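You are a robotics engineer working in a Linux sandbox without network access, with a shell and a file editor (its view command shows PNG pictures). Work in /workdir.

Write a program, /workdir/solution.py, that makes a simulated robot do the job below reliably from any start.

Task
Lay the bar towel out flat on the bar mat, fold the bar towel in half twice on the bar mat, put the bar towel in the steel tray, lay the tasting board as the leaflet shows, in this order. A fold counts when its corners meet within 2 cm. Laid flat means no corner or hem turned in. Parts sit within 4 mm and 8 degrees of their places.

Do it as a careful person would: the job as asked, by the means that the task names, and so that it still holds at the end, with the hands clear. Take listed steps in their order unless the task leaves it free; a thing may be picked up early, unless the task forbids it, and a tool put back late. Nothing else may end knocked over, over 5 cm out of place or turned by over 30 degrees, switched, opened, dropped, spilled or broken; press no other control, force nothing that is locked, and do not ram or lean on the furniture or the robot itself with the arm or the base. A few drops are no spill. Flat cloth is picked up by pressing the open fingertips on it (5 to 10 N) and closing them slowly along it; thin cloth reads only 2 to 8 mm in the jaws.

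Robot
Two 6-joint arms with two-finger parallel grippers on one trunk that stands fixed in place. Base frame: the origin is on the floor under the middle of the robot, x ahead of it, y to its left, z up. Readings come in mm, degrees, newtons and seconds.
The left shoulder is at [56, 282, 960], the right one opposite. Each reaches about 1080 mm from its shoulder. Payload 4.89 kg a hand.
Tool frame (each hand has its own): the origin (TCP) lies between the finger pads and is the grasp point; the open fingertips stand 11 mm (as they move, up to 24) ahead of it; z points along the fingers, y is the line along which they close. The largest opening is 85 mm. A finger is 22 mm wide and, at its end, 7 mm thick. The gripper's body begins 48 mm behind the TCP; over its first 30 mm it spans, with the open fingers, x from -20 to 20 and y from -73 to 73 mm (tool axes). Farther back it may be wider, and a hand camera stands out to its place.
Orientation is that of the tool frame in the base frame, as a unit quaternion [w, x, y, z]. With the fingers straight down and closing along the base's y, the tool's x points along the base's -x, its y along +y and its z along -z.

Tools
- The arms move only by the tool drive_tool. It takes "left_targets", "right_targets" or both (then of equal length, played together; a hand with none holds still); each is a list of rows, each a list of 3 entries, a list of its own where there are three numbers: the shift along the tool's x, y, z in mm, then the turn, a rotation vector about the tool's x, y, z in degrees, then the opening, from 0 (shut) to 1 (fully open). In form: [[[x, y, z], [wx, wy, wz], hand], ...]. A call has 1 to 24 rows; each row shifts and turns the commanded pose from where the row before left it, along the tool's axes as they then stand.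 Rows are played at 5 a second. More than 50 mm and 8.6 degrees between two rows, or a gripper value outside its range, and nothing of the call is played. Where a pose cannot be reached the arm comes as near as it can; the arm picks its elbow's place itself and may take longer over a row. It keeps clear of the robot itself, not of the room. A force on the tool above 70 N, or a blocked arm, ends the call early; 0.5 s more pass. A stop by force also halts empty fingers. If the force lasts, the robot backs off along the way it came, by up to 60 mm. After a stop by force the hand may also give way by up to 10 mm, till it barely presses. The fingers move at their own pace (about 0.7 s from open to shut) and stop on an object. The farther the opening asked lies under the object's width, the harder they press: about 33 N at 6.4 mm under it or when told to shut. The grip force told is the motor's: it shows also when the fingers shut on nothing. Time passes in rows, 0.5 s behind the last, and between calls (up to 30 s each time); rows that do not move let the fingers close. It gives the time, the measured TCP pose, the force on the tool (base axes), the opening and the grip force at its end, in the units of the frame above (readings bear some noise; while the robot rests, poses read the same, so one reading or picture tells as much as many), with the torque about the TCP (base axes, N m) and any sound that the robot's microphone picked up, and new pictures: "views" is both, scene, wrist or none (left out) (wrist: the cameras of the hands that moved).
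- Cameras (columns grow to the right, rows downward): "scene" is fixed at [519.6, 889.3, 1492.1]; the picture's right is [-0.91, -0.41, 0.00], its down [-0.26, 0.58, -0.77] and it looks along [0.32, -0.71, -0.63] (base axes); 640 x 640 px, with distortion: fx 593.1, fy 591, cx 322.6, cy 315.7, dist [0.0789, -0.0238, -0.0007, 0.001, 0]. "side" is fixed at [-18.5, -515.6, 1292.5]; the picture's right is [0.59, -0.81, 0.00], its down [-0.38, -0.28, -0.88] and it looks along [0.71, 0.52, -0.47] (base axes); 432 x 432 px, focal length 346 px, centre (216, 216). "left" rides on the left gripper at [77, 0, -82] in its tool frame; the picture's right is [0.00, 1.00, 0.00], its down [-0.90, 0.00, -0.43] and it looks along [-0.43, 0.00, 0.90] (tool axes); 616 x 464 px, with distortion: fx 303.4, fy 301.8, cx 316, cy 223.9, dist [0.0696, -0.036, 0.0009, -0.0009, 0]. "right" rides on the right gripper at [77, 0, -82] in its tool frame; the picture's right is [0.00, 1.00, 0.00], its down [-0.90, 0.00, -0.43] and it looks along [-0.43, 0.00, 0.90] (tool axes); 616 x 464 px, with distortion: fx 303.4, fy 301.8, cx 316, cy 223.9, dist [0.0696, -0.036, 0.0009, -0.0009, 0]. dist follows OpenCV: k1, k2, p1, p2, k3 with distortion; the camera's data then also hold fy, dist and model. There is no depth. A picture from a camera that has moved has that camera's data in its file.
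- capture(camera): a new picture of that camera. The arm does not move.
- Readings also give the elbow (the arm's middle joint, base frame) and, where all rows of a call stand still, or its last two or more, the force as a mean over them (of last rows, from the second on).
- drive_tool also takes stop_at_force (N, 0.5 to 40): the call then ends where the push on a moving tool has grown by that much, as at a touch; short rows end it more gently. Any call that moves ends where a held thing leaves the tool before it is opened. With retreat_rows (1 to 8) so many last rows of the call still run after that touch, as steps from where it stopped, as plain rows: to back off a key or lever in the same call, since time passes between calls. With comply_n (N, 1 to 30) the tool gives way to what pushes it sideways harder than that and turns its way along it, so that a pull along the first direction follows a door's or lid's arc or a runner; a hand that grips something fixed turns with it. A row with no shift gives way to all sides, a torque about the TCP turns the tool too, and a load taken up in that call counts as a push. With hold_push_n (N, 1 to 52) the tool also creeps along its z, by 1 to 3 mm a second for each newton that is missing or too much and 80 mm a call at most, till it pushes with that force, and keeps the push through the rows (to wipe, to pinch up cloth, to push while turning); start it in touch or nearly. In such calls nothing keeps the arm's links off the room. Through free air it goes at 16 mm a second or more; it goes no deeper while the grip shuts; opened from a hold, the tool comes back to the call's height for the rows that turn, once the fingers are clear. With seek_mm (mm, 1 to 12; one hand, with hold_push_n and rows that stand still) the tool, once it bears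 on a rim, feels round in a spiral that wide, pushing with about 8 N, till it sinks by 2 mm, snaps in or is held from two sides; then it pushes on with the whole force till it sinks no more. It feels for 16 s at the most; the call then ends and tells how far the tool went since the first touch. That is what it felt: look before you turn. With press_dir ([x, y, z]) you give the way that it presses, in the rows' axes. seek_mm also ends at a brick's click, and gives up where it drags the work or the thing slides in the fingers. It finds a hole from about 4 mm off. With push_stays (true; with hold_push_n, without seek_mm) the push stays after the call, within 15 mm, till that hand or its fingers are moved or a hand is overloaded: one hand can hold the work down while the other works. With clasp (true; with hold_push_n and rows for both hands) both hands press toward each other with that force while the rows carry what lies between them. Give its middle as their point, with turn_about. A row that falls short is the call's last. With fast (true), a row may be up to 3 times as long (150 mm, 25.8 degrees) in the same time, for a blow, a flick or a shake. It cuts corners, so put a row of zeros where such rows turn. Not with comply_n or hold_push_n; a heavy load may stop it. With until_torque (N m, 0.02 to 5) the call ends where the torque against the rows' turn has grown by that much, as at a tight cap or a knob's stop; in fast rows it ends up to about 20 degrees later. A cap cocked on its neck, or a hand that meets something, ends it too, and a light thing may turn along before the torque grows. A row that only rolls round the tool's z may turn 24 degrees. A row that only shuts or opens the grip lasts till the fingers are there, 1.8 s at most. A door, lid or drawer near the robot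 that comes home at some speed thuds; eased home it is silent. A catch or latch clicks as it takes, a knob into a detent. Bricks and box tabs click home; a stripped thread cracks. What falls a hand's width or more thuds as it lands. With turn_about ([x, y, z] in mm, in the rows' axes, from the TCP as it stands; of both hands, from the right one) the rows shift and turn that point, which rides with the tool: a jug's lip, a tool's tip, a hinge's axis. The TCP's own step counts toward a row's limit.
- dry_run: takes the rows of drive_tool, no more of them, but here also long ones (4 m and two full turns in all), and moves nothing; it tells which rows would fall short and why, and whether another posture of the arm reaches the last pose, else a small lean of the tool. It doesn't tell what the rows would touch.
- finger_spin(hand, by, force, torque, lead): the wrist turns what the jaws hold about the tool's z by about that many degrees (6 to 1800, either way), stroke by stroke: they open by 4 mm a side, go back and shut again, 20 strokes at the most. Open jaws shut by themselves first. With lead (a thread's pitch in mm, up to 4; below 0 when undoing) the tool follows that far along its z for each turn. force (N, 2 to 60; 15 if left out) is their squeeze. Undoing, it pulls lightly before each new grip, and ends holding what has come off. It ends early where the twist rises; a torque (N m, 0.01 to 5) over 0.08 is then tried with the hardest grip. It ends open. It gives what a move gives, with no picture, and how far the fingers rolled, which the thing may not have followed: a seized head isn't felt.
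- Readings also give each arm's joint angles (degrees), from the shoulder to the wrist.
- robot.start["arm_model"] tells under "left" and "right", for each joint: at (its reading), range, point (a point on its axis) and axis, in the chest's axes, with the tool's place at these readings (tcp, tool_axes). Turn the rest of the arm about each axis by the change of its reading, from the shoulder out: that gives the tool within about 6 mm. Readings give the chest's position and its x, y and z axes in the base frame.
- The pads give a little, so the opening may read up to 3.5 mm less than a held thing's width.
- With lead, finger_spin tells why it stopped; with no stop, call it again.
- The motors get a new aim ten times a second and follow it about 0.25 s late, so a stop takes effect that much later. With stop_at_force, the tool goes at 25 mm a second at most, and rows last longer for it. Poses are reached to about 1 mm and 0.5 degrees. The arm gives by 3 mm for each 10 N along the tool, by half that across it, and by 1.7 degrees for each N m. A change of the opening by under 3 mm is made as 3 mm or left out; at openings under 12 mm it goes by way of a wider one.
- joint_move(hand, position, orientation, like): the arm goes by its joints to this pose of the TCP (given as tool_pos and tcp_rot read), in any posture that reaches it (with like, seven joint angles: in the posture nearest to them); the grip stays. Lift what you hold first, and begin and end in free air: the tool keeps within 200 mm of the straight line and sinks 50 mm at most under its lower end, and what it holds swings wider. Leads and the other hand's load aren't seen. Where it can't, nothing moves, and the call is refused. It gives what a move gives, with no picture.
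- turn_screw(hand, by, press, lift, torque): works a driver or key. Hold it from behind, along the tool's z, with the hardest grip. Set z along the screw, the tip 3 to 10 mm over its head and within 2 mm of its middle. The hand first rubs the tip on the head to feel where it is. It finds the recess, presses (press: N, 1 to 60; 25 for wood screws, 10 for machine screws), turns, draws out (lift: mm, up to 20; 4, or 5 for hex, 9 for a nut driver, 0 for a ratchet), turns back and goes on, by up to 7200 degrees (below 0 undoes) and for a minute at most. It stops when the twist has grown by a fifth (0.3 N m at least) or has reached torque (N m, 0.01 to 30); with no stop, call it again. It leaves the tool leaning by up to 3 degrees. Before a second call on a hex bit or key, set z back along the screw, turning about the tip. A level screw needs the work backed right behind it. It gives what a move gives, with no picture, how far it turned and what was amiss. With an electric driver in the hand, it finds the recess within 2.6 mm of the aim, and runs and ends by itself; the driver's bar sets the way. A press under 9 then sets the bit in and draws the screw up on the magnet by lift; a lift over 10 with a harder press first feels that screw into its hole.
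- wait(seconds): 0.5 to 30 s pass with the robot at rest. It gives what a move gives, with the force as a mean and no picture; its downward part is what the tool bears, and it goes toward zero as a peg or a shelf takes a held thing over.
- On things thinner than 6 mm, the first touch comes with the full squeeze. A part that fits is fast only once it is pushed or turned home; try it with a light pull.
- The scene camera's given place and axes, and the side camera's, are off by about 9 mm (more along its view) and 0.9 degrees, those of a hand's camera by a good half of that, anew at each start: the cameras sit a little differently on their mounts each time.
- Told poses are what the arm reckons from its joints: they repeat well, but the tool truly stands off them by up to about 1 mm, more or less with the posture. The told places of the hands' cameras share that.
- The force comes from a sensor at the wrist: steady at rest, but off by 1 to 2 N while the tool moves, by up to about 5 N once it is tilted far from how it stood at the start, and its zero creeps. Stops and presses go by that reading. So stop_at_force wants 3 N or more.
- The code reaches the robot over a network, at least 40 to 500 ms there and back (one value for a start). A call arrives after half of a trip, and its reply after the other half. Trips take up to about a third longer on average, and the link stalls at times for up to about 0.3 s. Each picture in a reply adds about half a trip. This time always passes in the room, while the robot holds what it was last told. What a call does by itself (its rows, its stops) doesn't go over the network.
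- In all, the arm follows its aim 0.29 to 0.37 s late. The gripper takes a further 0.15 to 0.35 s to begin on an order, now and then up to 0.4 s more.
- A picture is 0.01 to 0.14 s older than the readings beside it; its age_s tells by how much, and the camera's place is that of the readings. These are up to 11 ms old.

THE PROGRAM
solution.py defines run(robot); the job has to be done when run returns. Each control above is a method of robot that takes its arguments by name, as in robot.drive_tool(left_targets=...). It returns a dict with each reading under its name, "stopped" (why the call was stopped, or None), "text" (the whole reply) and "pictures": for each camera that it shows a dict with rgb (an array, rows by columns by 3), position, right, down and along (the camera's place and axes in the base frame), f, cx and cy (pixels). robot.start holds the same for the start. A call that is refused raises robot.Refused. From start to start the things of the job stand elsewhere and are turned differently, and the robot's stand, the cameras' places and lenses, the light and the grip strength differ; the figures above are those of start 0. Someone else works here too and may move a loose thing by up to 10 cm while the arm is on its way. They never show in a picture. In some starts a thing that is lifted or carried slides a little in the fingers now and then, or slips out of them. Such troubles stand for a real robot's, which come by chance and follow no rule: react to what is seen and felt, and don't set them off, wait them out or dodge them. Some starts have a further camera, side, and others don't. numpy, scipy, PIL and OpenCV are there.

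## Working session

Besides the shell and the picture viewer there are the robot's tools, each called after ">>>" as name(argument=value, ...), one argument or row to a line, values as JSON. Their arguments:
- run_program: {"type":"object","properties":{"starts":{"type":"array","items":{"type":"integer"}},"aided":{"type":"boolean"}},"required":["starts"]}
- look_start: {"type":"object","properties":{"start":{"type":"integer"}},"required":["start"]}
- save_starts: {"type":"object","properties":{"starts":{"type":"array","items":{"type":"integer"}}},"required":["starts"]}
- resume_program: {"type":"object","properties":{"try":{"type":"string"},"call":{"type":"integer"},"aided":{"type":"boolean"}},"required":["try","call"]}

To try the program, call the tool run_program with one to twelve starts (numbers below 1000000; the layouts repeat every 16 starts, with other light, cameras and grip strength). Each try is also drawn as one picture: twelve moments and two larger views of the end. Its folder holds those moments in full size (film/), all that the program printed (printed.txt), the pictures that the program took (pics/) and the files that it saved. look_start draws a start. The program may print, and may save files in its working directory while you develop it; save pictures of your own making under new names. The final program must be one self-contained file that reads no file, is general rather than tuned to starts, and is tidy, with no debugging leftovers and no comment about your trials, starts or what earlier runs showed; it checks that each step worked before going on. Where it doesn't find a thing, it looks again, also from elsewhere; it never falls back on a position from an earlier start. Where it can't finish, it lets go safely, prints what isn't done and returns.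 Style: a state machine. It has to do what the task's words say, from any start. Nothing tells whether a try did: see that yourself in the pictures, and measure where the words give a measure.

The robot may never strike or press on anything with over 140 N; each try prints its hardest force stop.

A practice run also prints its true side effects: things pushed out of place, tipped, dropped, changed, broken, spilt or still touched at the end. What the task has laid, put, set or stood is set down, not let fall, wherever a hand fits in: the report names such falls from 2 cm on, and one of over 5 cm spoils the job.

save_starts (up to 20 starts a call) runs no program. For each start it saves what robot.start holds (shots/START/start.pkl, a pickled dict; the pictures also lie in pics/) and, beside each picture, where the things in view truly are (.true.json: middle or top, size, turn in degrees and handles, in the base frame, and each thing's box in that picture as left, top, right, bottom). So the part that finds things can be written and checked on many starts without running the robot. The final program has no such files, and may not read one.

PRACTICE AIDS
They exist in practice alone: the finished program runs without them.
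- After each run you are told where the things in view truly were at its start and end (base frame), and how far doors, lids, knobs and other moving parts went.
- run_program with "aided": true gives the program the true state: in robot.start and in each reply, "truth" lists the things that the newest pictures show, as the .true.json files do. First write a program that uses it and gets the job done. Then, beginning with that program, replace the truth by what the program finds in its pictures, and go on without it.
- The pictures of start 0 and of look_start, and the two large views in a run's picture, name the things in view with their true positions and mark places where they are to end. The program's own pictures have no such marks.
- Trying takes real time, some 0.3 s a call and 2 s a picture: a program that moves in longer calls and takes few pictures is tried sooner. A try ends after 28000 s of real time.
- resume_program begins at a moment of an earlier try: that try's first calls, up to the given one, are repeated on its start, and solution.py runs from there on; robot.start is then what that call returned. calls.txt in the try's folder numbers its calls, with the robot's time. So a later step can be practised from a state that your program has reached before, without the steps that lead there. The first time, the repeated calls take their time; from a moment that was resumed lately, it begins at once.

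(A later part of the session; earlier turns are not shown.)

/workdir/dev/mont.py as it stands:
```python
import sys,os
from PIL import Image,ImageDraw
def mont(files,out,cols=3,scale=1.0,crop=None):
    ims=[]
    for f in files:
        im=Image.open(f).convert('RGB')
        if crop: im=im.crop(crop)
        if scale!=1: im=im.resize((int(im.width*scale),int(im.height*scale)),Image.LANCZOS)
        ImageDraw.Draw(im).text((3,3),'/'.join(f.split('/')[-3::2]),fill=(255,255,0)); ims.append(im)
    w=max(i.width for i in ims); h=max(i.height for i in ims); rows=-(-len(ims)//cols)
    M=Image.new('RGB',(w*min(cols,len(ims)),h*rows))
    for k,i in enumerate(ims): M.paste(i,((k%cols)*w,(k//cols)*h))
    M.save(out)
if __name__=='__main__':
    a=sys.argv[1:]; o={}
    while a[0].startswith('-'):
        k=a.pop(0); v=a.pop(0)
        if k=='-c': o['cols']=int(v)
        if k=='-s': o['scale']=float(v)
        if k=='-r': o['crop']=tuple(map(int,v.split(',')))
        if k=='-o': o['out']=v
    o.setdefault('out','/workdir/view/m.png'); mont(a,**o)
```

>>> run_program(
  starts=[84,85,86,87,88,89,90,91,92,93,94,95],
  aided=true,
)

```text
start 84: the program ran to its end; ended at 585 s after 169 calls; force stops 0; side effects: none; picture: runs/031_start84/film.png
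truly, at the start (base frame, mm): bar towel middle [945.0, -341.0, 761.0], its own corners [[885.0, -362.0, 741.0], [950.0, -431.0, 759.0], [985.0, -422.0, 744.0], [872.0, -274.0, 741.0]], 20% lying open; bar mat top [800.0, -10.0, 744.0], turned -90.0 degrees; towel tray top [725.0, -375.0, 744.0], turned -90.0 degrees; yellow taster glass middle [920.0, 331.0, 776.0], turned -107.0 degrees; yellow name block middle [828.0, 399.0, 756.0], turned -109.0 degrees; red taster glass middle [842.0, 567.0, 776.0], turned -74.0 degrees; red name block middle [860.0, 258.0, 756.0], turned -106.0 degrees; black taster glass middle [928.0, 248.0, 776.0], turned -95.0 degrees; black name block middle [842.0, 496.0, 756.0], turned -120.0 degrees; blue taster glass middle [892.0, 417.0, 776.0], turned -96.0 degrees; blue name block middle [795.0, 243.0, 756.0], turned -109.0 degrees; tasting board middle [705.0, 370.0, 755.0], turned -90.0 degrees; leaflet middle [1080.0, 300.0, 873.0], turned -87.0 degrees; steel tray middle [725.0, -375.0, 751.0], turned -90.0 degrees
truly, at the end (base frame, mm): bar towel middle [725.0, -380.0, 753.0], its own corners [[663.0, -287.0, 745.0], [661.0, -309.0, 758.0], [674.0, -294.0, 752.0], [720.0, -387.0, 745.0]], 26% lying open; bar mat top [800.0, -10.0, 744.0], turned -90.0 degrees; towel tray top [725.0, -375.0, 744.0], turned -90.0 degrees; yellow taster glass middle [920.0, 331.0, 776.0], turned -107.0 degrees; yellow name block middle [828.0, 399.0, 756.0], turned -109.0 degrees; red taster glass middle [842.0, 567.0, 776.0], turned -74.0 degrees; red name block middle [860.0, 258.0, 756.0], turned -106.0 degrees; black taster glass middle [928.0, 248.0, 776.0], turned -95.0 degrees; black name block middle [842.0, 496.0, 756.0],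 turned -120.0 degrees; blue taster glass middle [892.0, 417.0, 776.0], turned -96.0 degrees; blue name block middle [795.0, 243.0, 756.0], turned -109.0 degrees; steel tray middle [725.0, -375.0, 751.0], turned -90.0 degrees

start 85: the program ran to its end; ended at 748 s after 240 calls; force stops 0; side effects: none; picture: runs/031_start85/film.png
truly, at the start (base frame, mm): bar towel middle [945.0, -341.0, 761.0], its own corners [[885.0, -362.0, 741.0], [950.0, -431.0, 759.0], [985.0, -422.0, 744.0], [872.0, -274.0, 741.0]], 20% lying open; bar mat top [800.0, -10.0, 744.0], turned -90.0 degrees; towel tray top [725.0, -375.0, 744.0], turned -90.0 degrees; yellow taster glass middle [938.0, 353.0, 776.0], turned -81.0 degrees; yellow name block middle [875.0, 358.0, 756.0], turned -107.0 degrees; red taster glass middle [959.0, 512.0, 776.0], turned -91.0 degrees; red name block middle [800.0, 259.0, 756.0], turned -108.0 degrees; black taster glass middle [905.0, 234.0, 776.0], turned -62.0 degrees; black name block middle [796.0, 512.0, 756.0], turned -62.0 degrees; blue taster glass middle [920.0, 436.0, 776.0], turned -113.0 degrees; blue name block middle [805.0, 371.0, 756.0], turned -108.0 degrees; tasting board middle [705.0, 370.0, 755.0], turned -90.0 degrees; steel tray middle [725.0, -375.0, 751.0], turned -90.0 degrees
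truly, at the end (base frame, mm): bar towel middle [835.0, -56.0, 748.0], its own corners [[983.0, -145.0, 745.0], [973.0, 70.0, 751.0], [665.0, 61.0, 745.0], [680.0, -189.0, 747.0]], 87% lying open; bar mat top [800.0, -10.0, 744.0], turned -90.0 degrees; towel tray top [725.0, -375.0, 744.0], turned -90.0 degrees; yellow taster glass middle [938.0, 353.0, 776.0], turned -81.0 degrees; yellow name block middle [875.0, 358.0, 756.0], turned -107.0 degrees; red taster glass middle [959.0, 512.0, 776.0], turned -91.0 degrees; red name block middle [800.0, 259.0, 756.0], turned -108.0 degrees; black taster glass middle [905.0, 234.0, 776.0], turned -62.0 degrees; black name block middle [796.0, 512.0, 756.0], turned -62.0 degrees; blue taster glass middle [920.0, 436.0, 776.0], turned -113.0 degrees; blue name block middle [805.0, 371.0, 756.0], turned -108.0 degrees

start 86: the program ran to its end; ended at 558 s after 148 calls; force stops 0; side effects: none; picture: runs/031_start86/film.png
truly, at the start (base frame, mm): bar towel middle [945.0, -341.0, 761.0], its own corners [[885.0, -362.0, 741.0], [950.0, -431.0, 759.0], [985.0, -422.0, 744.0], [872.0, -274.0, 741.0]], 20% lying open; bar mat top [800.0, -10.0, 744.0], turned -90.0 degrees; towel tray top [725.0, -375.0, 744.0], turned -90.0 degrees; yellow taster glass middle [934.0, 344.0, 776.0], turned -85.0 degrees; yellow name block middle [861.0, 363.0, 756.0], turned -108.0 degrees; red taster glass middle [905.0, 523.0, 776.0], turned -56.0 degrees; red name block middle [848.0, 233.0, 756.0], turned -87.0 degrees; black taster glass middle [923.0, 246.0, 776.0], turned -122.0 degrees; black name block middle [822.0, 529.0, 756.0], turned -113.0 degrees; blue taster glass middle [883.0,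 443.0, 776.0], turned -100.0 degrees; blue name block middle [808.0, 378.0, 756.0], turned -90.0 degrees; tasting board middle [705.0, 370.0, 755.0], turned -90.0 degrees; steel tray middle [725.0, -375.0, 751.0], turned -90.0 degrees; leaflet middle [1107.0, 317.0, 873.0], turned -96.0 degrees
truly, at the end (base frame, mm): bar towel middle [676.0, -45.0, 751.0], its own corners [[715.0, -147.0, 763.0], [736.0, -163.0, 753.0], [819.0, 52.0, 753.0], [612.0, 138.0, 744.0]], 57% lying open; bar mat top [800.0, -10.0, 744.0], turned -90.0 degrees; towel tray top [725.0, -375.0, 744.0], turned -90.0 degrees; yellow taster glass middle [934.0, 344.0, 776.0], turned -85.0 degrees; yellow name block middle [861.0, 363.0, 756.0], turned -108.0 degrees; red taster glass middle [905.0, 523.0, 776.0], turned -56.0 degrees; red name block middle [848.0, 233.0, 756.0], turned -87.0 degrees; black taster glass middle [923.0, 246.0, 776.0], turned -122.0 degrees; black name block middle [822.0, 529.0, 756.0], turned -113.0 degrees; blue taster glass middle [883.0, 443.0, 776.0], turned -100.0 degrees; blue name block middle [808.0, 378.0, 756.0], turned -90.0 degrees

start 87: the program ran to its end; ended at 673 s after 190 calls; force stops 0; side effects: none; picture: runs/031_start87/film.png
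truly, at the start (base frame, mm): bar towel middle [945.0, -341.0, 761.0], its own corners [[885.0, -362.0, 741.0], [950.0, -431.0, 759.0], [985.0, -422.0, 744.0], [872.0, -274.0, 741.0]], 20% lying open; bar mat top [800.0, -10.0, 744.0], turned -90.0 degrees; towel tray top [725.0, -375.0, 744.0], turned -90.0 degrees; yellow taster glass middle [915.0, 321.0, 776.0], turned -89.0 degrees; yellow name block middle [801.0, 424.0, 756.0], turned -74.0 degrees; red taster glass middle [868.0, 527.0, 776.0], turned -96.0 degrees; red name block middle [838.0, 231.0, 756.0], turned -115.0 degrees; black taster glass middle [898.0, 225.0, 776.0], turned -99.0 degrees; black name block middle [796.0, 486.0, 756.0], turned -89.0 degrees; blue taster glass middle [878.0, 392.0, 776.0], turned -120.0 degrees; blue name block middle [837.0, 306.0, 756.0], turned -76.0 degrees; tasting board middle [705.0, 370.0, 755.0], turned -90.0 degrees; steel tray middle [725.0, -375.0, 751.0], turned -90.0 degrees
truly, at the end (base frame, mm): bar towel middle [842.0, -13.0, 749.0], its own corners [[962.0, 62.0, 745.0], [978.0, -121.0, 745.0], [677.0, -134.0, 750.0], [708.0, 99.0, 759.0]], 79% lying open; bar mat top [800.0, -10.0, 744.0], turned -90.0 degrees; towel tray top [725.0, -375.0, 744.0], turned -90.0 degrees; yellow taster glass middle [915.0, 321.0, 776.0], turned -89.0 degrees; yellow name block middle [801.0, 424.0, 756.0], turned -74.0 degrees; red taster glass middle [868.0, 527.0, 776.0], turned -96.0 degrees; red name block middle [838.0, 231.0, 756.0], turned -115.0 degrees; black taster glass middle [898.0, 225.0, 776.0], turned -99.0 degrees; black name block middle [796.0, 486.0, 756.0], turned -89.0 degrees; blue taster glass middle [878.0, 392.0, 776.0],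 turned -120.0 degrees; blue name block middle [837.0, 306.0, 756.0], turned -76.0 degrees

start 88: the program ran to its end; ended at 557 s after 164 calls; force stops 0; side effects: none; picture: runs/031_start88/film.png
truly, at the start (base frame, mm): bar towel middle [945.0, -341.0, 761.0], its own corners [[885.0, -362.0, 741.0], [950.0, -431.0, 759.0], [985.0, -422.0, 744.0], [872.0, -274.0, 741.0]], 20% lying open; bar mat top [800.0, -10.0, 744.0], turned -90.0 degrees; towel tray top [725.0, -375.0, 744.0], turned -90.0 degrees; yellow taster glass middle [902.0, 334.0, 776.0], turned -111.0 degrees; yellow name block middle [793.0, 395.0, 756.0], turned -84.0 degrees; red taster glass middle [935.0, 518.0, 776.0], turned -68.0 degrees; red name block middle [787.0, 236.0, 756.0], turned -101.0 degrees; black taster glass middle [944.0, 226.0, 776.0], turned -124.0 degrees; black name block middle [898.0, 432.0, 756.0], turned -110.0 degrees; blue taster glass middle [967.0, 418.0, 776.0], turned -104.0 degrees; blue name block middle [838.0, 288.0, 756.0], turned -87.0 degrees; tasting board middle [705.0, 370.0, 755.0], turned -90.0 degrees; steel tray middle [725.0, -375.0, 751.0], turned -90.0 degrees
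truly, at the end (base frame, mm): bar towel middle [696.0, -394.0, 752.0], its own corners [[669.0, -292.0, 754.0], [736.0, -417.0, 745.0], [663.0, -300.0, 745.0], [667.0, -293.0, 745.0]], 24% lying open; bar mat top [800.0, -10.0, 744.0], turned -90.0 degrees; towel tray top [725.0, -375.0, 744.0], turned -90.0 degrees; yellow taster glass middle [902.0, 334.0, 776.0], turned -111.0 degrees; yellow name block middle [793.0, 395.0, 756.0], turned -84.0 degrees; red taster glass middle [935.0, 518.0, 776.0], turned -68.0 degrees; red name block middle [787.0, 236.0, 756.0], turned -101.0 degrees; black taster glass middle [944.0, 226.0, 776.0], turned -124.0 degrees; black name block middle [898.0, 432.0, 756.0], turned -110.0 degrees; blue taster glass middle [967.0, 418.0, 776.0], turned -104.0 degrees; blue name block middle [838.0, 288.0, 756.0], turned -87.0 degrees; steel tray middle [725.0, -375.0, 751.0], turned -90.0 degrees

start 89: the program ran to its end; ended at 343 s after 101 calls; force stops 0; side effects: none; picture: runs/031_start89/film.png
truly, at the start (base frame, mm): bar towel middle [945.0, -341.0, 761.0], its own corners [[885.0, -362.0, 741.0], [950.0, -431.0, 759.0], [985.0, -422.0, 744.0], [872.0, -274.0, 741.0]], 20% lying open; bar mat top [800.0, -10.0, 744.0], turned -90.0 degrees; towel tray top [725.0, -375.0, 744.0], turned -90.0 degrees; yellow taster glass middle [965.0, 345.0, 776.0], turned -90.0 degrees; yellow name block middle [889.0, 340.0, 756.0], turned -70.0 degrees; red taster glass middle [944.0, 523.0, 776.0], turned -81.0 degrees; red name block middle [803.0, 252.0, 756.0], turned -75.0 degrees; black taster glass middle [879.0, 237.0, 776.0], turned -52.0 degrees; black name block middle [890.0, 406.0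, 756.0], turned -126.0 degrees; blue taster glass middle [970.0, 414.0, 776.0], turned -100.0 degrees; blue name block middle [818.0, 314.0, 756.0], turned -124.0 degrees; steel tray middle [725.0, -375.0, 751.0], turned -90.0 degrees
truly, at the end (base frame, mm): bar towel middle [721.0, -391.0, 752.0], its own corners [[658.0, -326.0, 746.0], [676.0, -290.0, 752.0], [683.0, -295.0, 745.0], [690.0, -414.0, 746.0]], 27% lying open; bar mat top [800.0, -10.0, 744.0], turned -90.0 degrees; towel tray top [725.0, -375.0, 744.0], turned -90.0 degrees; yellow taster glass middle [965.0, 345.0, 776.0], turned -90.0 degrees; yellow name block middle [889.0, 340.0, 756.0], turned -70.0 degrees; red taster glass middle [944.0, 523.0, 776.0], turned -81.0 degrees; red name block middle [803.0, 252.0, 756.0], turned -75.0 degrees; black taster glass middle [879.0, 237.0, 776.0], turned -52.0 degrees; black name block middle [890.0, 406.0, 756.0], turned -126.0 degrees; blue taster glass middle [970.0, 414.0, 776.0], turned -100.0 degrees; blue name block middle [818.0, 314.0, 756.0], turned -124.0 degrees; steel tray middle [725.0, -375.0, 751.0], turned -90.0 degrees

start 90: the program ran to its end; ended at 658 s after 201 calls; force stops 0; side effects: none; picture: runs/031_start90/film.png
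truly, at the start (base frame, mm): bar towel middle [945.0, -341.0, 761.0], its own corners [[885.0, -362.0, 741.0], [950.0, -431.0, 759.0], [985.0, -422.0, 744.0], [872.0, -274.0, 741.0]], 20% lying open; bar mat top [800.0, -10.0, 744.0], turned -90.0 degrees; towel tray top [725.0, -375.0, 744.0], turned -90.0 degrees; yellow taster glass middle [900.0, 346.0, 776.0], turned -101.0 degrees; yellow name block middle [801.0, 421.0, 756.0], turned -84.0 degrees; red taster glass middle [908.0, 506.0, 776.0], turned -63.0 degrees; red name block middle [789.0, 228.0, 756.0], turned -92.0 degrees; black taster glass middle [902.0, 275.0, 776.0], turned -85.0 degrees; black name block middle [835.0, 509.0, 756.0], turned -66.0 degrees; blue taster glass middle [881.0, 413.0, 776.0], turned -88.0 degrees; blue name block middle [801.0, 350.0, 756.0], turned -64.0 degrees; tasting board middle [705.0, 370.0, 755.0], turned -90.0 degrees; steel tray middle [725.0, -375.0, 751.0], turned -90.0 degrees
truly, at the end (base frame, mm): bar towel middle [729.0, -374.0, 749.0], its own corners [[669.0, -298.0, 747.0], [670.0, -297.0, 753.0], [671.0, -297.0, 756.0], [676.0, -299.0, 745.0]], 25% lying open; bar mat top [800.0, -10.0, 744.0], turned -90.0 degrees; towel tray top [725.0, -375.0, 744.0], turned -90.0 degrees; yellow taster glass middle [900.0, 346.0, 776.0], turned -101.0 degrees; yellow name block middle [801.0, 421.0, 756.0], turned -84.0 degrees; red taster glass middle [908.0, 506.0, 776.0], turned -63.0 degrees; red name block middle [789.0, 228.0, 756.0], turned -92.0 degrees; black taster glass middle [902.0, 275.0, 776.0], turned -85.0 degrees; black name block middle [835.0, 509.0, 756.0], turned -66.0 degrees; blue taster glass middle [881.0, 413.0, 776.0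], turned -88.0 degrees; blue name block middle [801.0, 350.0, 756.0], turned -64.0 degrees; steel tray middle [725.0, -375.0, 751.0], turned -90.0 degrees

start 91: the program ran to its end; ended at 374 s after 114 calls; force stops 0; side effects: none; picture: runs/031_start91/film.png
truly, at the start (base frame, mm): bar towel middle [945.0, -341.0, 761.0], its own corners [[885.0, -362.0, 741.0], [950.0, -431.0, 759.0], [985.0, -422.0, 744.0], [872.0, -274.0, 741.0]], 20% lying open; bar mat top [800.0, -10.0, 744.0], turned -90.0 degrees; towel tray top [725.0, -375.0, 744.0], turned -90.0 degrees; yellow taster glass middle [890.0, 323.0, 776.0], turned -86.0 degrees; yellow name block middle [952.0, 323.0, 756.0], turned -68.0 degrees; red taster glass middle [838.0, 567.0, 776.0], turned -100.0 degrees; red name block middle [809.0, 259.0, 756.0], turned -129.0 degrees; black taster glass middle [875.0, 251.0, 776.0], turned -87.0 degrees; black name block middle [826.0, 446.0, 756.0], turned -64.0 degrees; blue taster glass middle [918.0, 409.0, 776.0], turned -62.0 degrees; blue name block middle [930.0, 240.0, 756.0], turned -91.0 degrees; tasting board middle [705.0, 370.0, 755.0], turned -90.0 degrees; steel tray middle [725.0, -375.0, 751.0], turned -90.0 degrees
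truly, at the end (base frame, mm): bar towel middle [736.0, -352.0, 754.0], its own corners [[685.0, -283.0, 747.0], [668.0, -290.0, 745.0], [668.0, -292.0, 750.0], [690.0, -290.0, 745.0]], 24% lying open; bar mat top [800.0, -10.0, 744.0], turned -90.0 degrees; towel tray top [725.0, -375.0, 744.0], turned -90.0 degrees; yellow taster glass middle [890.0, 323.0, 776.0], turned -86.0 degrees; yellow name block middle [952.0, 323.0, 756.0], turned -68.0 degrees; red taster glass middle [838.0, 567.0, 776.0], turned -100.0 degrees; red name block middle [809.0, 259.0, 756.0], turned -129.0 degrees; black taster glass middle [875.0, 251.0, 776.0], turned -87.0 degrees; black name block middle [826.0, 446.0, 756.0], turned -64.0 degrees; blue taster glass middle [918.0, 409.0, 776.0], turned -62.0 degrees; blue name block middle [930.0, 240.0, 756.0], turned -91.0 degrees; steel tray middle [725.0, -375.0, 751.0], turned -90.0 degrees

start 92: the program ran to its end; ended at 535 s after 162 calls; force stops 1, the hardest at 70 N; side effects: none; picture: runs/031_start92/film.png
truly, at the start (base frame, mm): bar towel middle [945.0, -341.0, 761.0], its own corners [[885.0, -362.0, 741.0], [950.0, -431.0, 759.0], [985.0, -422.0, 744.0], [872.0, -274.0, 741.0]], 20% lying open; bar mat top [800.0, -10.0, 744.0], turned -90.0 degrees; towel tray top [725.0, -375.0, 744.0], turned -90.0 degrees; yellow taster glass middle [892.0, 340.0, 776.0], turned -98.0 degrees; yellow name block middle [812.0, 401.0, 756.0], turned -74.0 degrees; red taster glass middle [899.0, 512.0, 776.0], turned -95.0 degrees; red name block middle [799.0, 268.0, 756.0], turned -97.0 degrees; black taster glass middle [901.0, 228.0, 776.0], turned -100.0 degrees; black name block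 middle [821.0, 512.0, 756.0], turned -83.0 degrees; blue taster glass middle [916.0, 428.0, 776.0], turned -101.0 degrees; blue name block middle [801.0, 337.0, 756.0], turned -89.0 degrees; tasting board middle [705.0, 370.0, 755.0], turned -90.0 degrees; steel tray middle [725.0, -375.0, 751.0], turned -90.0 degrees
truly, at the end (base frame, mm): bar towel middle [735.0, -364.0, 754.0], its own corners [[672.0, -293.0, 752.0], [694.0, -302.0, 745.0], [719.0, -351.0, 746.0], [686.0, -293.0, 750.0]], 25% lying open; bar mat top [800.0, -10.0, 744.0], turned -90.0 degrees; towel tray top [725.0, -375.0, 744.0], turned -90.0 degrees; yellow taster glass middle [892.0, 340.0, 776.0], turned -98.0 degrees; yellow name block middle [812.0, 401.0, 756.0], turned -74.0 degrees; red taster glass middle [899.0, 512.0, 776.0], turned -95.0 degrees; red name block middle [799.0, 268.0, 756.0], turned -97.0 degrees; black taster glass middle [901.0, 228.0, 776.0], turned -100.0 degrees; black name block middle [821.0, 512.0, 756.0], turned -83.0 degrees; blue taster glass middle [916.0, 428.0, 776.0], turned -101.0 degrees; blue name block middle [801.0, 337.0, 756.0], turned -89.0 degrees; steel tray middle [725.0, -375.0, 751.0], turned -90.0 degrees

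start 93: the program ran to its end; ended at 403 s after 118 calls; force stops 0; side effects: none; picture: runs/031_start93/film.png
truly, at the start (base frame, mm): bar towel middle [945.0, -341.0, 761.0], its own corners [[885.0, -362.0, 741.0], [950.0, -431.0, 759.0], [985.0, -422.0, 744.0], [872.0, -274.0, 741.0]], 20% lying open; bar mat top [800.0, -10.0, 744.0], turned -90.0 degrees; towel tray top [725.0, -375.0, 744.0], turned -90.0 degrees; yellow taster glass middle [900.0, 335.0, 776.0], turned -126.0 degrees; yellow name block middle [820.0, 411.0, 756.0], turned -96.0 degrees; red taster glass middle [930.0, 533.0, 776.0], turned -77.0 degrees; red name block middle [791.0, 242.0, 756.0], turned -110.0 degrees; black taster glass middle [901.0, 232.0, 776.0], turned -109.0 degrees; black name block middle [945.0, 445.0, 756.0], turned -102.0 degrees; blue taster glass middle [892.0, 411.0, 776.0], turned -95.0 degrees; blue name block middle [806.0, 337.0, 756.0], turned -87.0 degrees; tasting board middle [705.0, 370.0, 755.0], turned -90.0 degrees; steel tray middle [725.0, -375.0, 751.0], turned -90.0 degrees
truly, at the end (base frame, mm): bar towel middle [718.0, -377.0, 750.0], its own corners [[677.0, -291.0, 753.0], [659.0, -308.0, 748.0], [666.0, -295.0, 762.0], [668.0, -311.0, 745.0]], 25% lying open; bar mat top [800.0, -10.0, 744.0], turned -90.0 degrees; towel tray top [725.0, -375.0, 744.0], turned -90.0 degrees; yellow taster glass middle [900.0, 335.0, 776.0], turned -126.0 degrees; yellow name block middle [820.0, 411.0, 756.0], turned -96.0 degrees; red taster glass middle [930.0, 533.0, 776.0], turned -77.0 degrees; red name block middle [791.0, 242.0, 756.0], turned -110.0 degrees; black taster glass middle [901.0, 232.0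, 776.0], turned -109.0 degrees; black name block middle [945.0, 445.0, 756.0], turned -102.0 degrees; blue taster glass middle [892.0, 411.0, 776.0], turned -95.0 degrees; blue name block middle [806.0, 337.0, 756.0], turned -87.0 degrees; steel tray middle [725.0, -375.0, 751.0], turned -90.0 degrees

start 94: the program ran to its end; ended at 654 s after 208 calls; force stops 0; side effects: none; picture: runs/031_start94/film.png
truly, at the start (base frame, mm): bar towel middle [945.0, -341.0, 761.0], its own corners [[885.0, -362.0, 741.0], [950.0, -431.0, 759.0], [985.0, -422.0, 744.0], [872.0, -274.0, 741.0]], 20% lying open; bar mat top [800.0, -10.0, 744.0], turned -90.0 degrees; towel tray top [725.0, -375.0, 744.0], turned -90.0 degrees; yellow taster glass middle [914.0, 320.0, 776.0], turned -91.0 degrees; yellow name block middle [810.0, 396.0, 756.0], turned -79.0 degrees; red taster glass middle [912.0, 545.0, 776.0], turned -81.0 degrees; red name block middle [857.0, 290.0, 756.0], turned -104.0 degrees; black taster glass middle [921.0, 257.0, 776.0], turned -91.0 degrees; black name block middle [795.0, 516.0, 756.0], turned -79.0 degrees; blue taster glass middle [911.0, 400.0, 776.0], turned -94.0 degrees; blue name block middle [808.0, 289.0, 756.0], turned -110.0 degrees; tasting board middle [705.0, 370.0, 755.0], turned -90.0 degrees; steel tray middle [725.0, -375.0, 751.0], turned -90.0 degrees
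truly, at the end (base frame, mm): bar towel middle [723.0, -31.0, 749.0], its own corners [[616.0, -191.0, 745.0], [843.0, -195.0, 745.0], [839.0, 127.0, 752.0], [618.0, 129.0, 746.0]], 83% lying open; bar mat top [800.0, -10.0, 744.0], turned -90.0 degrees; towel tray top [725.0, -375.0, 744.0], turned -90.0 degrees; yellow taster glass middle [914.0, 320.0, 776.0], turned -91.0 degrees; yellow name block middle [810.0, 396.0, 756.0], turned -79.0 degrees; red taster glass middle [912.0, 545.0, 776.0], turned -81.0 degrees; red name block middle [857.0, 290.0, 756.0], turned -104.0 degrees; black taster glass middle [921.0, 257.0, 776.0], turned -91.0 degrees; black name block middle [795.0, 516.0, 756.0], turned -79.0 degrees; blue taster glass middle [911.0, 400.0, 776.0], turned -94.0 degrees; blue name block middle [808.0, 289.0, 756.0], turned -110.0 degrees

start 95: the program ran to its end; ended at 674 s after 211 calls; force stops 0; side effects: none; picture: runs/031_start95/film.png
truly, at the start (base frame, mm): bar towel middle [945.0, -341.0, 761.0], its own corners [[885.0, -362.0, 741.0], [950.0, -431.0, 759.0], [985.0, -422.0, 744.0], [872.0, -274.0, 741.0]], 20% lying open; bar mat top [800.0, -10.0, 744.0], turned -90.0 degrees; towel tray top [725.0, -375.0, 744.0], turned -90.0 degrees; yellow taster glass middle [975.0, 332.0, 776.0], turned -84.0 degrees; yellow name block middle [953.0, 400.0, 756.0], turned -77.0 degrees; red taster glass middle [845.0, 563.0, 776.0], turned -105.0 degrees; red name block middle [809.0, 262.0, 756.0], turned -86.0 degrees; black taster glass middle [932.0, 251.0, 776.0], turned -113.0 degrees; black name block middle [798.0, 485.0, 756.0], turned -99.0 degrees; blue taster glass middle [881.0, 442.0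, 776.0], turned -103.0 degrees; blue name block middle [873.0, 365.0, 756.0], turned -89.0 degrees; tasting board middle [705.0, 370.0, 755.0], turned -90.0 degrees; steel tray middle [725.0, -375.0, 751.0], turned -90.0 degrees
truly, at the end (base frame, mm): bar towel middle [699.0, -387.0, 751.0], its own corners [[666.0, -293.0, 745.0], [664.0, -287.0, 746.0], [665.0, -293.0, 758.0], [663.0, -316.0, 745.0]], 26% lying open; bar mat top [800.0, -10.0, 744.0], turned -90.0 degrees; towel tray top [725.0, -375.0, 744.0], turned -90.0 degrees; yellow taster glass middle [975.0, 332.0, 776.0], turned -84.0 degrees; yellow name block middle [953.0, 400.0, 756.0], turned -77.0 degrees; red taster glass middle [845.0, 563.0, 776.0], turned -105.0 degrees; red name block middle [809.0, 262.0, 756.0], turned -86.0 degrees; black taster glass middle [932.0, 251.0, 776.0], turned -113.0 degrees; black name block middle [798.0, 485.0, 756.0], turned -99.0 degrees; blue taster glass middle [881.0, 442.0, 776.0], turned -103.0 degrees; blue name block middle [873.0, 365.0, 756.0], turned -89.0 degrees; steel tray middle [725.0, -375.0, 751.0], turned -90.0 degrees
```

```bash
cd /workdir; cat > dev/sum.py <<'E'
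import sys,glob,re
run=sys.argv[1]
for d in sorted(glob.glob(f'/workdir/runs/{run}_*'),key=lambda d:int(d.split('start')[-1].split('_')[0])):
    out=[]
    for l in open(d+'/log.txt'):
        l=l.strip()
        if l.startswith('=='):
            m=re.search(r'== (\d+) (\w*) t.*open ([\d.]+) top (\d+)',l)
            if m: out.append(f"{m[1]}{m[2] and ':'+m[2]}={float(m[3])*100:.0f}")
        elif ' pair ' in l: out.append('>' if ' 1 o' in l else '<')
        elif 'MISS' in l: out.append('MISS')
        elif 'LOST' in l: out.append('LOST')
        elif l.startswith('REMEDY'): out.append('['+' '.join(l.split()[1:3])+']')
        elif l.startswith('SPREAD'): out.append('('+'/'.join(l.split()[1:])+')')
        elif l.startswith('{'): out.append(l.replace("'",'').replace(' ',''))
        elif l.startswith(('FLAT','FAIL','TROUBLE','TRAY')): out.append(l.split(' Box')[0])
        elif l.startswith('!!'): out.append('!')
    print(d.split('start')[-1],' '.join(out))
E
python3 dev/sum.py 031; grep -h "!!" runs/031_*/log.txt | cut -c1-170 | sed 's/[0-9]\+/N/g' | sort | uniq -c | sort -rn | head
```

```text
84 {brush:13,over:6,phi:55,D:40,inset:24} 0=20 1=38 > 2=42 < 3=31 > MISS 4=32 > 5=42 > 6=45 < 7=38 > ! ! 8=64 > ! ! 9=75 < 10=74 > 11=84 12=99 FLAT 13:fold1=51 (258/258) 14=26 (29/32) 15:fold2=26 (26/30) 16=25 (114/114) 17:tray=26 (115/115) TRAY True
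85 {brush:13,over:6,phi:55,D:40,inset:13} 0=20 1=37 > 2=65 > 3=69 > 4=65 < 5=68 > 6=90 7=94 < 8=85 9=94 > 10=89 11=93 < 12=85 13=95 > 14=85 15=87 < 16=88 17=91 < MISS 18=89 > 19=85 20=96 [diag 3] 21=90 > 22=83 23=94 > 24=87 25=96 [side 3] 26=96 [side 6] 27=92 > 28=87 TROUBLE time
86 {brush:13,over:6,phi:55,D:40,inset:13} 0=20 1=30 > 2=58 < 3=65 > MISS 4=63 > 5=83 6=99 FLAT 7:fold1=51 (259/259) 8=25 (155/155) 9:fold2=26 (151/152) 10=26 > ! ! 11=24 12=27 > 13=30 14=38 < 15=57 TROUBLE time
87 {brush:13,over:6,phi:55,D:40,inset:13} 0=20 1=35 > 2=60 < 3=70 > 4=80 5=99 [side 3] ! 6=94 [side 6] ! 7=96 < 8=93 9=99 [diag 6] 10=92 > 11=90 12=100 < 13=86 14=100 FLAT 15:fold1=50 (261/261) 16=26 (156/158) 17:fold2=27 (139/139) 18=27 > ! ! 19=25 < 20=36 < 21=47 > ! ! 22=79 TROUBLE time
88 {brush:13,over:6,phi:55,D:40,inset:24} 0=20 1=36 > 2=49 > 3=50 < 4=76 > 5=86 6=100 FLAT 7:fold1=49 (257/257) 8=27 (179/179) 9:fold2=26 (174/174) 10=26 < 11=46 > ! ! 12=83 13=96 < 14=84 15=100 FLAT 16:fold1=51 (271/271) 17=25 (21/24) 18:fold2=25 (21/21) 19=25 (137/137) 20:tray=24 (142/142) TRAY True
89 {brush:13,over:6,phi:55,D:40,inset:13} 0=20 1=31 > 2=48 < 3=59 > 4=88 5=97 < 6=85 7=99 FLAT 8:fold1=51 (263/263) 9=26 (32/34) 10:fold2=26 (26/28) 11=26 (122/123) 12:tray=27 (125/125) TRAY True
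90 {brush:13,over:6,phi:55,D:40,inset:13} 0=20 1=28 < 2=57 < MISS 3=57 < ! MISS 4=57 > 5=51 < 6=70 > 7=82 8=97 [press 8] 9=97 [diag 6] 10=90 < 11=88 12=88 > 13=85 < 14=85 15=93 > 16=91 17=99 [side 6] 18=98 [diag 6] 19=69 > 20=91 21=100 FLAT 22:fold1=53 (262/262) 23=26 (18/26) 24:fold2=26 (7/13) 25=25 (7/13) 26:tray=25 (7/12) TRAY True
91 {brush:13,over:6,phi:55,D:40,inset:13} 0=20 1=34 < 2=47 > 3=42 > ! ! 4=39 < LOST ! ! 5=30 < 6=62 > 7=86 8=100 FLAT 9:fold1=51 (258/258) 10=27 (13/19) 11:fold2=27 (6/11) 12=25 (19/19) 13:tray=24 (22/23) TRAY True
92 {brush:13,over:6,phi:55,D:40,inset:24} 0=20 1=36 < 2=40 > ! 3=47 < 4=42 > ! ! 5=74 < 6=89 ! 7=96 [diag 6] 8=94 > 9=79 10=94 > 11=87 < 12=85 13=99 FLAT 14:fold1=52 (268/269) 15=27 (42/43) 16:fold2=26 (38/38) 17=25 (75/75) 18:tray=25 (75/75) TRAY True
93 {brush:13,over:6,phi:55,D:40,inset:24} 0=20 1=26 < 2=45 > ! ! 3=67 > 4=75 < 5=85 6=96 < 7=84 8=100 FLAT 9:fold1=50 (261/261) 10=26 (27/29) 11:fold2=26 (28/29) 12=25 (25/25) 13:tray=25 (25/25) TRAY True
94 {brush:13,over:6,phi:55,D:40,inset:13} 0=20 1=31 > 2=56 < 3=46 > ! ! 4=65 < 5=83 6=100 [press 8] ! ! ! 7=100 [side 6] 8=53 < MISS 9=49 > 10=35 < 11=61 > MISS 12=63 > 13=65 14=35 > 15=45 < 16=62 > 17=84 18=99 [diag 3] 19=94 > 20=88 21=100 [diag 6] 22=70 < 23=83 TROUBLE time
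95 {brush:13,over:6,phi:55,D:40,inset:13} 0=20 1=32 < 2=37 > 3=61 < 4=66 > 5=67 < 6=61 > ! ! 7=83 < 8=81 9=96 > 10=90 11=100 FLAT 12:fold1=50 (257/257) 13=27 (174/174) 14:fold2=26 (171/172) 15=26 < 16=53 > 17=83 18=95 < 19=84 20=100 FLAT 21:fold1=52 (258/258) 22=27 (21/28) 23:fold2=27 (23/25) 24=26 (27/28) 25:tray=26 (29/29) TRAY True
     28    !! N left hand out of reach, approached as far as the arm can: row N (row N: joint N at its end (N is at the shoulder); short by N.N mm and N.N degrees)
      2    !! N stopped in row N (left hand): the held thing left the tool; the commanded pose is now the measured one
      1    !! N stopped in row N (right hand): the held thing left the tool; the commanded pose is now the measured one
      1    !! N stopped in row N (right hand): the force on the tool passed its limit at N N (the readings are from after the stop); the commanded pose is now the measured one
```

```bash
cd /workdir; ls runs/031_*/ear*_0.png | wc -l; python3 dev/mont.py -c 8 -s 0.47 $(ls runs/031_*/ear*.png | head -32); grep -h -B3 -A1 REMEDY runs/031_*/log.txt | grep -v "flat?\|^--\|grip\|taut" | cut -c1-120 | head -70
```

```text
10
== 20  t548 #173 real1872 (927 99 750) (701 123 751) (627 -193 745) (881 -217 749) open 0.96 top 757
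REMEDY diag 3 corner -1 1 [ 2. 14.  3. 13.]
== 21  t574 #184 real1932 (893 141 748) (669 163 753) (629 -145 745) (861 -182 751) open 0.9 top 759
== 24  t659 #209 real2261 (907 138 745) (700 121 752) (689 -201 747) (911 -194 745) open 0.87 top 773
== 25  t671 #213 real2295 (918 102 745) (691 114 751) (628 -204 745) (880 -226 751) open 0.96 top 756
REMEDY side 3 corner -1 1 [ 5. 13.  3.  8.]
== 26  t696 #224 real2341 (918 102 745) (689 132 753) (627 -196 746) (880 -226 751) open 0.96 top 756
REMEDY side 6 corner 1 -1 [ 9.  5.  0. 10.]
== 27  t708 #228 real2374 (918 53 745) (705 110 754) (624 -197 745) (861 -276 745) open 0.92 top 761
== 4  t181 #52 real480 (974 108 745) (748 114 752) (759 -208 745) (971 -171 745) open 0.8 top 772
== 5  t195 #56 real508 (935 122 745) (679 116 749) (694 -222 745) (938 -200 755) open 0.99 top 768
REMEDY side 3 corner 1 -1 [ 6.  1.  1. 11.]
   !! 63 left hand out of reach, approached as far as the arm can: row 3 (row 3: joint 3 at its end (1 is at the shoulde
== 6  t217 #64 real562 (934 115 745) (695 104 748) (695 -227 745) (927 -212 745) open 0.94 top 761
REMEDY side 6 corner 1 -1 [11.  3.  0. 21.]
   !! 68 left hand out of reach, approached as far as the arm can: row 3 (row 3: joint 3 at its end (1 is at the shoulde
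== 9  t282 #84 real812 (960 -159 745) (969 100 745) (634 108 745) (634 -145 745) open 0.99 top 755
REMEDY diag 6 corner -1 -1 [1. 0. 9. 2.]
== 10  t310 #94 real882 (918 -182 745) (912 71 745) (621 58 745) (587 -188 741) open 0.92 top 760
== 8  t263 #77 real877 (877 -177 745) (626 -199 745) (647 138 745) (885 107 760) open 0.97 top 760
REMEDY press 8 corner 1 -1 [18.  0.  0. 25.]
== 9  t287 #87 real931 (877 -177 745) (626 -199 745) (647 138 745) (886 107 757) open 0.97 top 759
REMEDY diag 6 corner 1 -1 [20.  0.  0. 26.]
== 10  t300 #91 real975 (910 -215 746) (668 -234 744) (660 79 745) (894 72 758) open 0.9 top 764
== 17  t459 #143 real1650 (959 93 745) (956 -162 745) (619 -159 745) (626 85 755) open 0.99 top 757
REMEDY side 6 corner -1 1 [2. 9. 2. 4.]
== 18  t485 #153 real1707 (959 93 745) (939 -160 745) (605 -119 746) (636 122 753) open 0.98 top 754
REMEDY diag 6 corner -1 -1 [ 6.  3. 10.  3.]
== 19  t498 #157 real1761 (827 94 745) (810 -158 745) (589 -111 701) (623 110 751) open 0.69 top 769
   !! 79 stopped in row 9 (right hand): the force on the tool passed its limit at 70 N (the readings are from after the 
== 7  t274 #81 real935 (634 -203 749) (884 -194 747) (875 139 745) (626 122 759) open 0.96 top 759
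REMEDY diag 6 corner -1 1 [1. 9. 6. 3.]
== 8  t301 #91 real997 (619 -159 750) (860 -145 747) (831 174 745) (579 164 747) open 0.94 top 759
== 5  t192 #61 real514 (843 -205 745) (617 -180 745) (609 120 742) (837 118 755) open 0.83 top 774
== 6  t204 #65 real553 (907 -203 745) (654 -197 745) (648 134 745) (900 121 752) open 1.0 top 756
REMEDY press 8 corner 1 1 [10.  1.  9.  1.]
   !! 72 left hand out of reach, approached as far as the arm can: row 7 (row 7: joint 3 at its end (1 is at the shoulde
   !! 74 left hand out of reach, approached as far as the arm can: row 2 (row 2: joint 3 at its end (1 is at the shoulde
== 7  t224 #75 real586 (907 -203 745) (654 -197 745) (648 134 745) (900 121 752) open 1.0 top 756
REMEDY side 6 corner 1 1 [10.  1.  9.  0.]
== 8  t236 #79 real632 (828 -221 769) (698 -172 746) (723 154 745) (804 -27 750) open 0.53 top 781
== 18  t533 #164 real2013 (634 -205 754) (884 -191 745) (881 137 745) (626 125 750) open 0.99 top 756
REMEDY diag 3 corner 1 -1 [ 2.  4.  1. 13.]
== 19  t558 #174 real2076 (688 -254 753) (930 -236 742) (899 82 749) (662 73 751) open 0.94 top 757
== 21  t600 #188 real2230 (624 -198 754) (876 -198 745) (887 128 746) (634 137 750) open 1.0 top 754
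REMEDY diag 6 corner 1 -1 [ 6.  3.  1. 10.]
== 22  t625 #198 real2297 (711 -245 757) (874 -234 741) (891 34 745) (687 84 750) open 0.7 top 789
```

View /workdir/view/m.png

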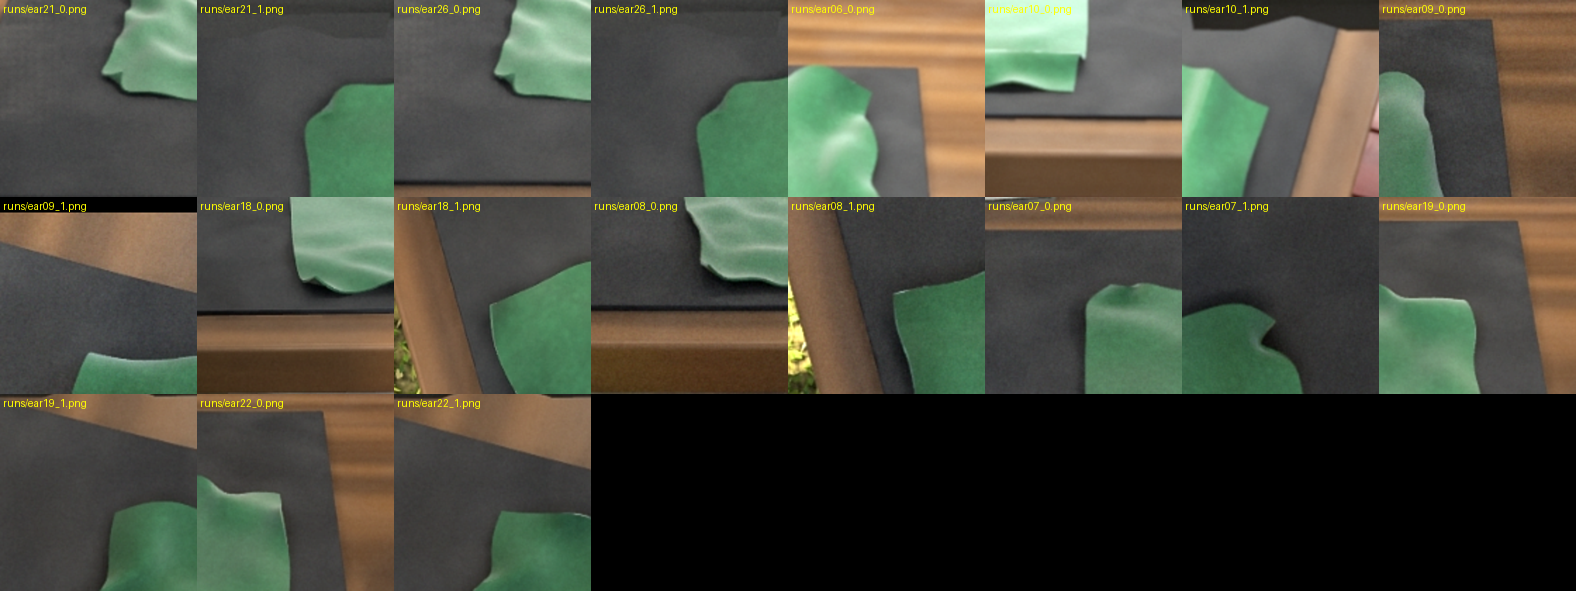

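```bash
cd /workdir; r=runs/031_start; python3 dev/mont.py -c 8 -s 0.6 -r 90,60,420,400 ${r}84/top{13,14,15,17}.png ${r}86/top{07,08}.png ${r}87/top{15,16}.png ${r}88/top{16,17,18,20}.png ${r}88/top{07,08}.png ${r}95/top{12,13}.png ${r}89/top{08,09,10,12}.png ${r}90/top{22,23,24,26}.png ${r}91/top{09,10,11,13}.png ${r}92/top{14,15,16,18}.png ${r}93/top{09,10,11,13}.png ${r}95/top{21,22,23,25}.png; for s in 84 86 87 88 89 90 91 92 93 95; do echo "#$s"; awk '/^FLAT/{f=1} /^TRAY|edges/{f=0} f' ${r}$s/log.txt | grep -v "SPREAD\|^Box\|flat?" | sed 's/ t[0-9]* #[0-9]* real[0-9]*//; s/Box(middle=array//; s/angle=np.float64//; s/, z=0.0)//' | cut -c1-110; done | grep -v "^FLAT" | awk '/grip/{g=$0; next} {if(g) print g; g=""; print}' 
```

```text
#84
459s #138 grip 27.5 27.6 o 2.4 2.4
== 13 fold1 (638 65 748) (892 59 750) (896 60 745) (640 64 745) open 0.51 top 759
505s #147 grip 21.5 4.8 o 2.4 4.8
== 14  (651 78 745) (645 50 760) (657 65 759) (640 64 745) open 0.26 top 775
== 15 fold2 (651 78 745) (641 54 760) (655 66 755) (640 64 745) open 0.26 top 767
550s #159 grip 28.1 26.3 o 12.8 12.4
== 16  (663 -293 755) (667 -315 768) (677 -297 761) (729 -386 745) open 0.25 top 771
== 17 tray (663 -287 745) (661 -309 758) (674 -294 752) (720 -387 745) open 0.26 top 771
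#86
262s #69 grip 21.6 21.8 o 2.8 2.4
== 7 fold1 (630 56 746) (886 63 745) (889 64 746) (636 60 746) open 0.51 top 759
303s #78 grip 2.3 21.9 o 3.6 5.6
== 8  (630 56 745) (756 -32 750) (635 61 762) (633 62 745) open 0.25 top 781
== 9 fold2 (631 58 745) (731 -46 758) (627 64 751) (627 64 747) open 0.26 top 781
== 10  (631 58 745) (731 -46 758) (627 64 751) (627 64 747) open 0.26 top 781
#87
438s #128 grip 38.3 20.8 o 2.4 2.4
== 15 fold1 (894 62 745) (640 62 747) (633 55 746) (884 63 745) open 0.5 top 761
469s #135 grip 37.6 37.7 o 2.4 2.4
== 16  (642 52 763) (641 63 747) (633 55 746) (757 -40 772) open 0.26 top 774
== 17 fold2 (626 63 758) (640 63 746) (633 55 745) (718 -41 768) open 0.27 top 782
== 18  (626 63 758) (640 63 746) (633 55 745) (718 -41 768) open 0.27 top 782
#88
244s #74 grip 27.4 28.3 o 2.5 2.5
== 7 fold1 (893 59 747) (640 63 746) (636 62 745) (889 62 745) open 0.49 top 763
273s #83 grip 27.6 27.8 o 2.5 9.2
== 8  (648 58 767) (640 64 745) (636 62 745) (786 -35 745) open 0.27 top 781
== 9 fold2 (644 59 765) (640 64 745) (636 62 745) (776 -41 749) open 0.26 top 774
== 10  (644 59 765) (640 64 745) (636 62 745) (776 -41 749) open 0.26 top 774
446s #136 grip 28.2 28.0 o 2.5 2.5
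== 16 fold1 (894 62 745) (640 59 746) (624 41 745) (876 63 749) open 0.51 top 760
471s #143 grip 27.7 27.4 o 5.6 5.9
== 17  (639 63 762) (646 62 745) (629 50 745) (633 59 752) open 0.25 top 766
== 18 fold2 (635 62 760) (646 62 745) (629 50 745) (631 58 752) open 0.25 top 763
522s #154 grip 12.2 28.4 o 6.4 4.5
== 19  (676 -293 759) (772 -389 745) (668 -303 745) (672 -296 746) open 0.25 top 769
== 20 tray (669 -292 754) (736 -417 745) (663 -300 745) (667 -293 745) open 0.24 top 774
#89
246s #73 grip 20.4 35.9 o 2.0 2.3
== 8 fold1 (645 81 746) (899 59 749) (888 63 748) (636 53 754) open 0.51 top 758
276s #82 grip 35.5 23.5 o 7.9 5.9
== 9  (646 82 745) (663 77 767) (649 76 747) (637 58 755) open 0.26 top 770
== 10 fold2 (646 82 745) (651 79 759) (649 76 747) (636 58 754) open 0.26 top 769
312s #92 grip 35.6 35.6 o 2.3 4.0
== 11  (660 -333 746) (673 -295 752) (681 -299 745) (702 -414 746) open 0.26 top 768
== 12 tray (658 -326 746) (676 -290 752) (683 -295 745) (690 -414 746) open 0.27 top 768
#90
559s #174 grip 37.8 37.6 o 2.3 2.3
== 22 fold1 (638 62 746) (892 64 749) (900 64 745) (644 63 745) open 0.53 top 757
595s #183 grip 37.5 37.6 o 2.7 4.0
== 23  (639 62 747) (654 59 767) (657 60 766) (643 63 745) open 0.26 top 767
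== 24 fold2 (639 62 747) (641 61 757) (646 61 757) (643 63 745) open 0.26 top 763
628s #192 grip 37.6 37.9 o 4.0 3.6
== 25  (669 -298 747) (670 -297 754) (672 -297 757) (676 -300 745) open 0.25 top 763
== 26 tray (669 -298 747) (670 -297 753) (671 -297 756) (676 -299 745) open 0.25 top 763
#91
284s #88 grip 41.1 41.0 o 2.3 2.3
== 9 fold1 (637 64 754) (891 62 747) (895 61 745) (641 63 751) open 0.51 top 754
309s #95 grip 24.9 29.7 o 5.6 5.6
== 10  (639 65 753) (642 60 758) (652 66 764) (640 63 750) open 0.27 top 766
== 11 fold2 (639 65 751) (639 63 752) (644 66 759) (640 64 749) open 0.27 top 762
346s #105 grip 41.1 40.5 o 3.6 2.3
== 12  (689 -282 747) (673 -289 745) (674 -290 751) (692 -290 745) open 0.25 top 774
== 13 tray (685 -283 747) (668 -290 745) (668 -292 750) (690 -290 745) open 0.24 top 775
#92
439s #134 grip 19.2 19.9 o 2.4 2.4
== 14 fold1 (893 62 747) (638 59 756) (625 46 751) (882 59 745) open 0.52 top 758
466s #141 grip 25.3 25.9 o 4.8 5.2
== 15  (662 64 761) (638 61 750) (624 47 751) (661 59 752) open 0.27 top 772
== 16 fold2 (635 65 757) (638 62 748) (624 47 751) (659 63 751) open 0.26 top 768
503s #152 grip 20.5 18.7 o 3.2 12.0
== 17  (672 -293 753) (694 -302 745) (719 -351 746) (686 -294 749) open 0.25 top 771
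== 18 tray (672 -293 752) (694 -302 745) (719 -351 746) (686 -293 750) open 0.25 top 771
#93
308s #90 grip 35.1 35.0 o 2.3 2.3
== 9 fold1 (650 62 750) (902 43 745) (899 58 745) (641 58 746) open 0.5 top 764
334s #97 grip 34.8 20.0 o 3.1 6.8
== 10  (654 65 749) (636 45 760) (657 57 762) (641 58 746) open 0.26 top 768
== 11 fold2 (654 65 749) (634 46 757) (652 60 760) (641 58 746) open 0.26 top 767
371s #108 grip 34.6 34.2 o 4.4 7.5
== 12  (691 -290 755) (672 -306 752) (682 -296 766) (680 -309 745) open 0.25 top 770
== 13 tray (677 -291 753) (659 -308 748) (666 -295 762) (668 -311 745) open 0.25 top 769
#95
369s #118 grip 27.0 27.0 o 2.3 2.3
== 12 fold1 (632 59 747) (887 62 748) (889 59 753) (638 61 747) open 0.5 top 756
401s #126 grip 26.7 20.0 o 2.3 5.5
== 13  (633 56 748) (780 -37 756) (642 57 761) (638 58 748) open 0.27 top 778
== 14 fold2 (633 56 747) (771 -45 764) (637 57 751) (638 58 748) open 0.26 top 774
== 15  (633 56 747) (771 -45 764) (637 57 751) (638 58 748) open 0.26 top 774
577s #180 grip 26.3 26.8 o 2.3 2.0
== 21 fold1 (637 77 745) (890 65 751) (891 55 745) (633 55 745) open 0.52 top 761
606s #189 grip 27.4 24.6 o 2.9 10.4
== 22  (637 73 745) (640 73 749) (652 63 764) (633 54 745) open 0.27 top 768
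== 23 fold2 (637 73 745) (638 76 748) (646 71 758) (633 54 745) open 0.27 top 767
643s #201 grip 15.3 27.5 o 6.7 4.3
== 24  (670 -293 748) (671 -289 750) (675 -294 759) (668 -316 745) open 0.26 top 772
== 25 tray (666 -293 745) (664 -287 746) (665 -293 758) (663 -316 745) open 0.26 top 767
```

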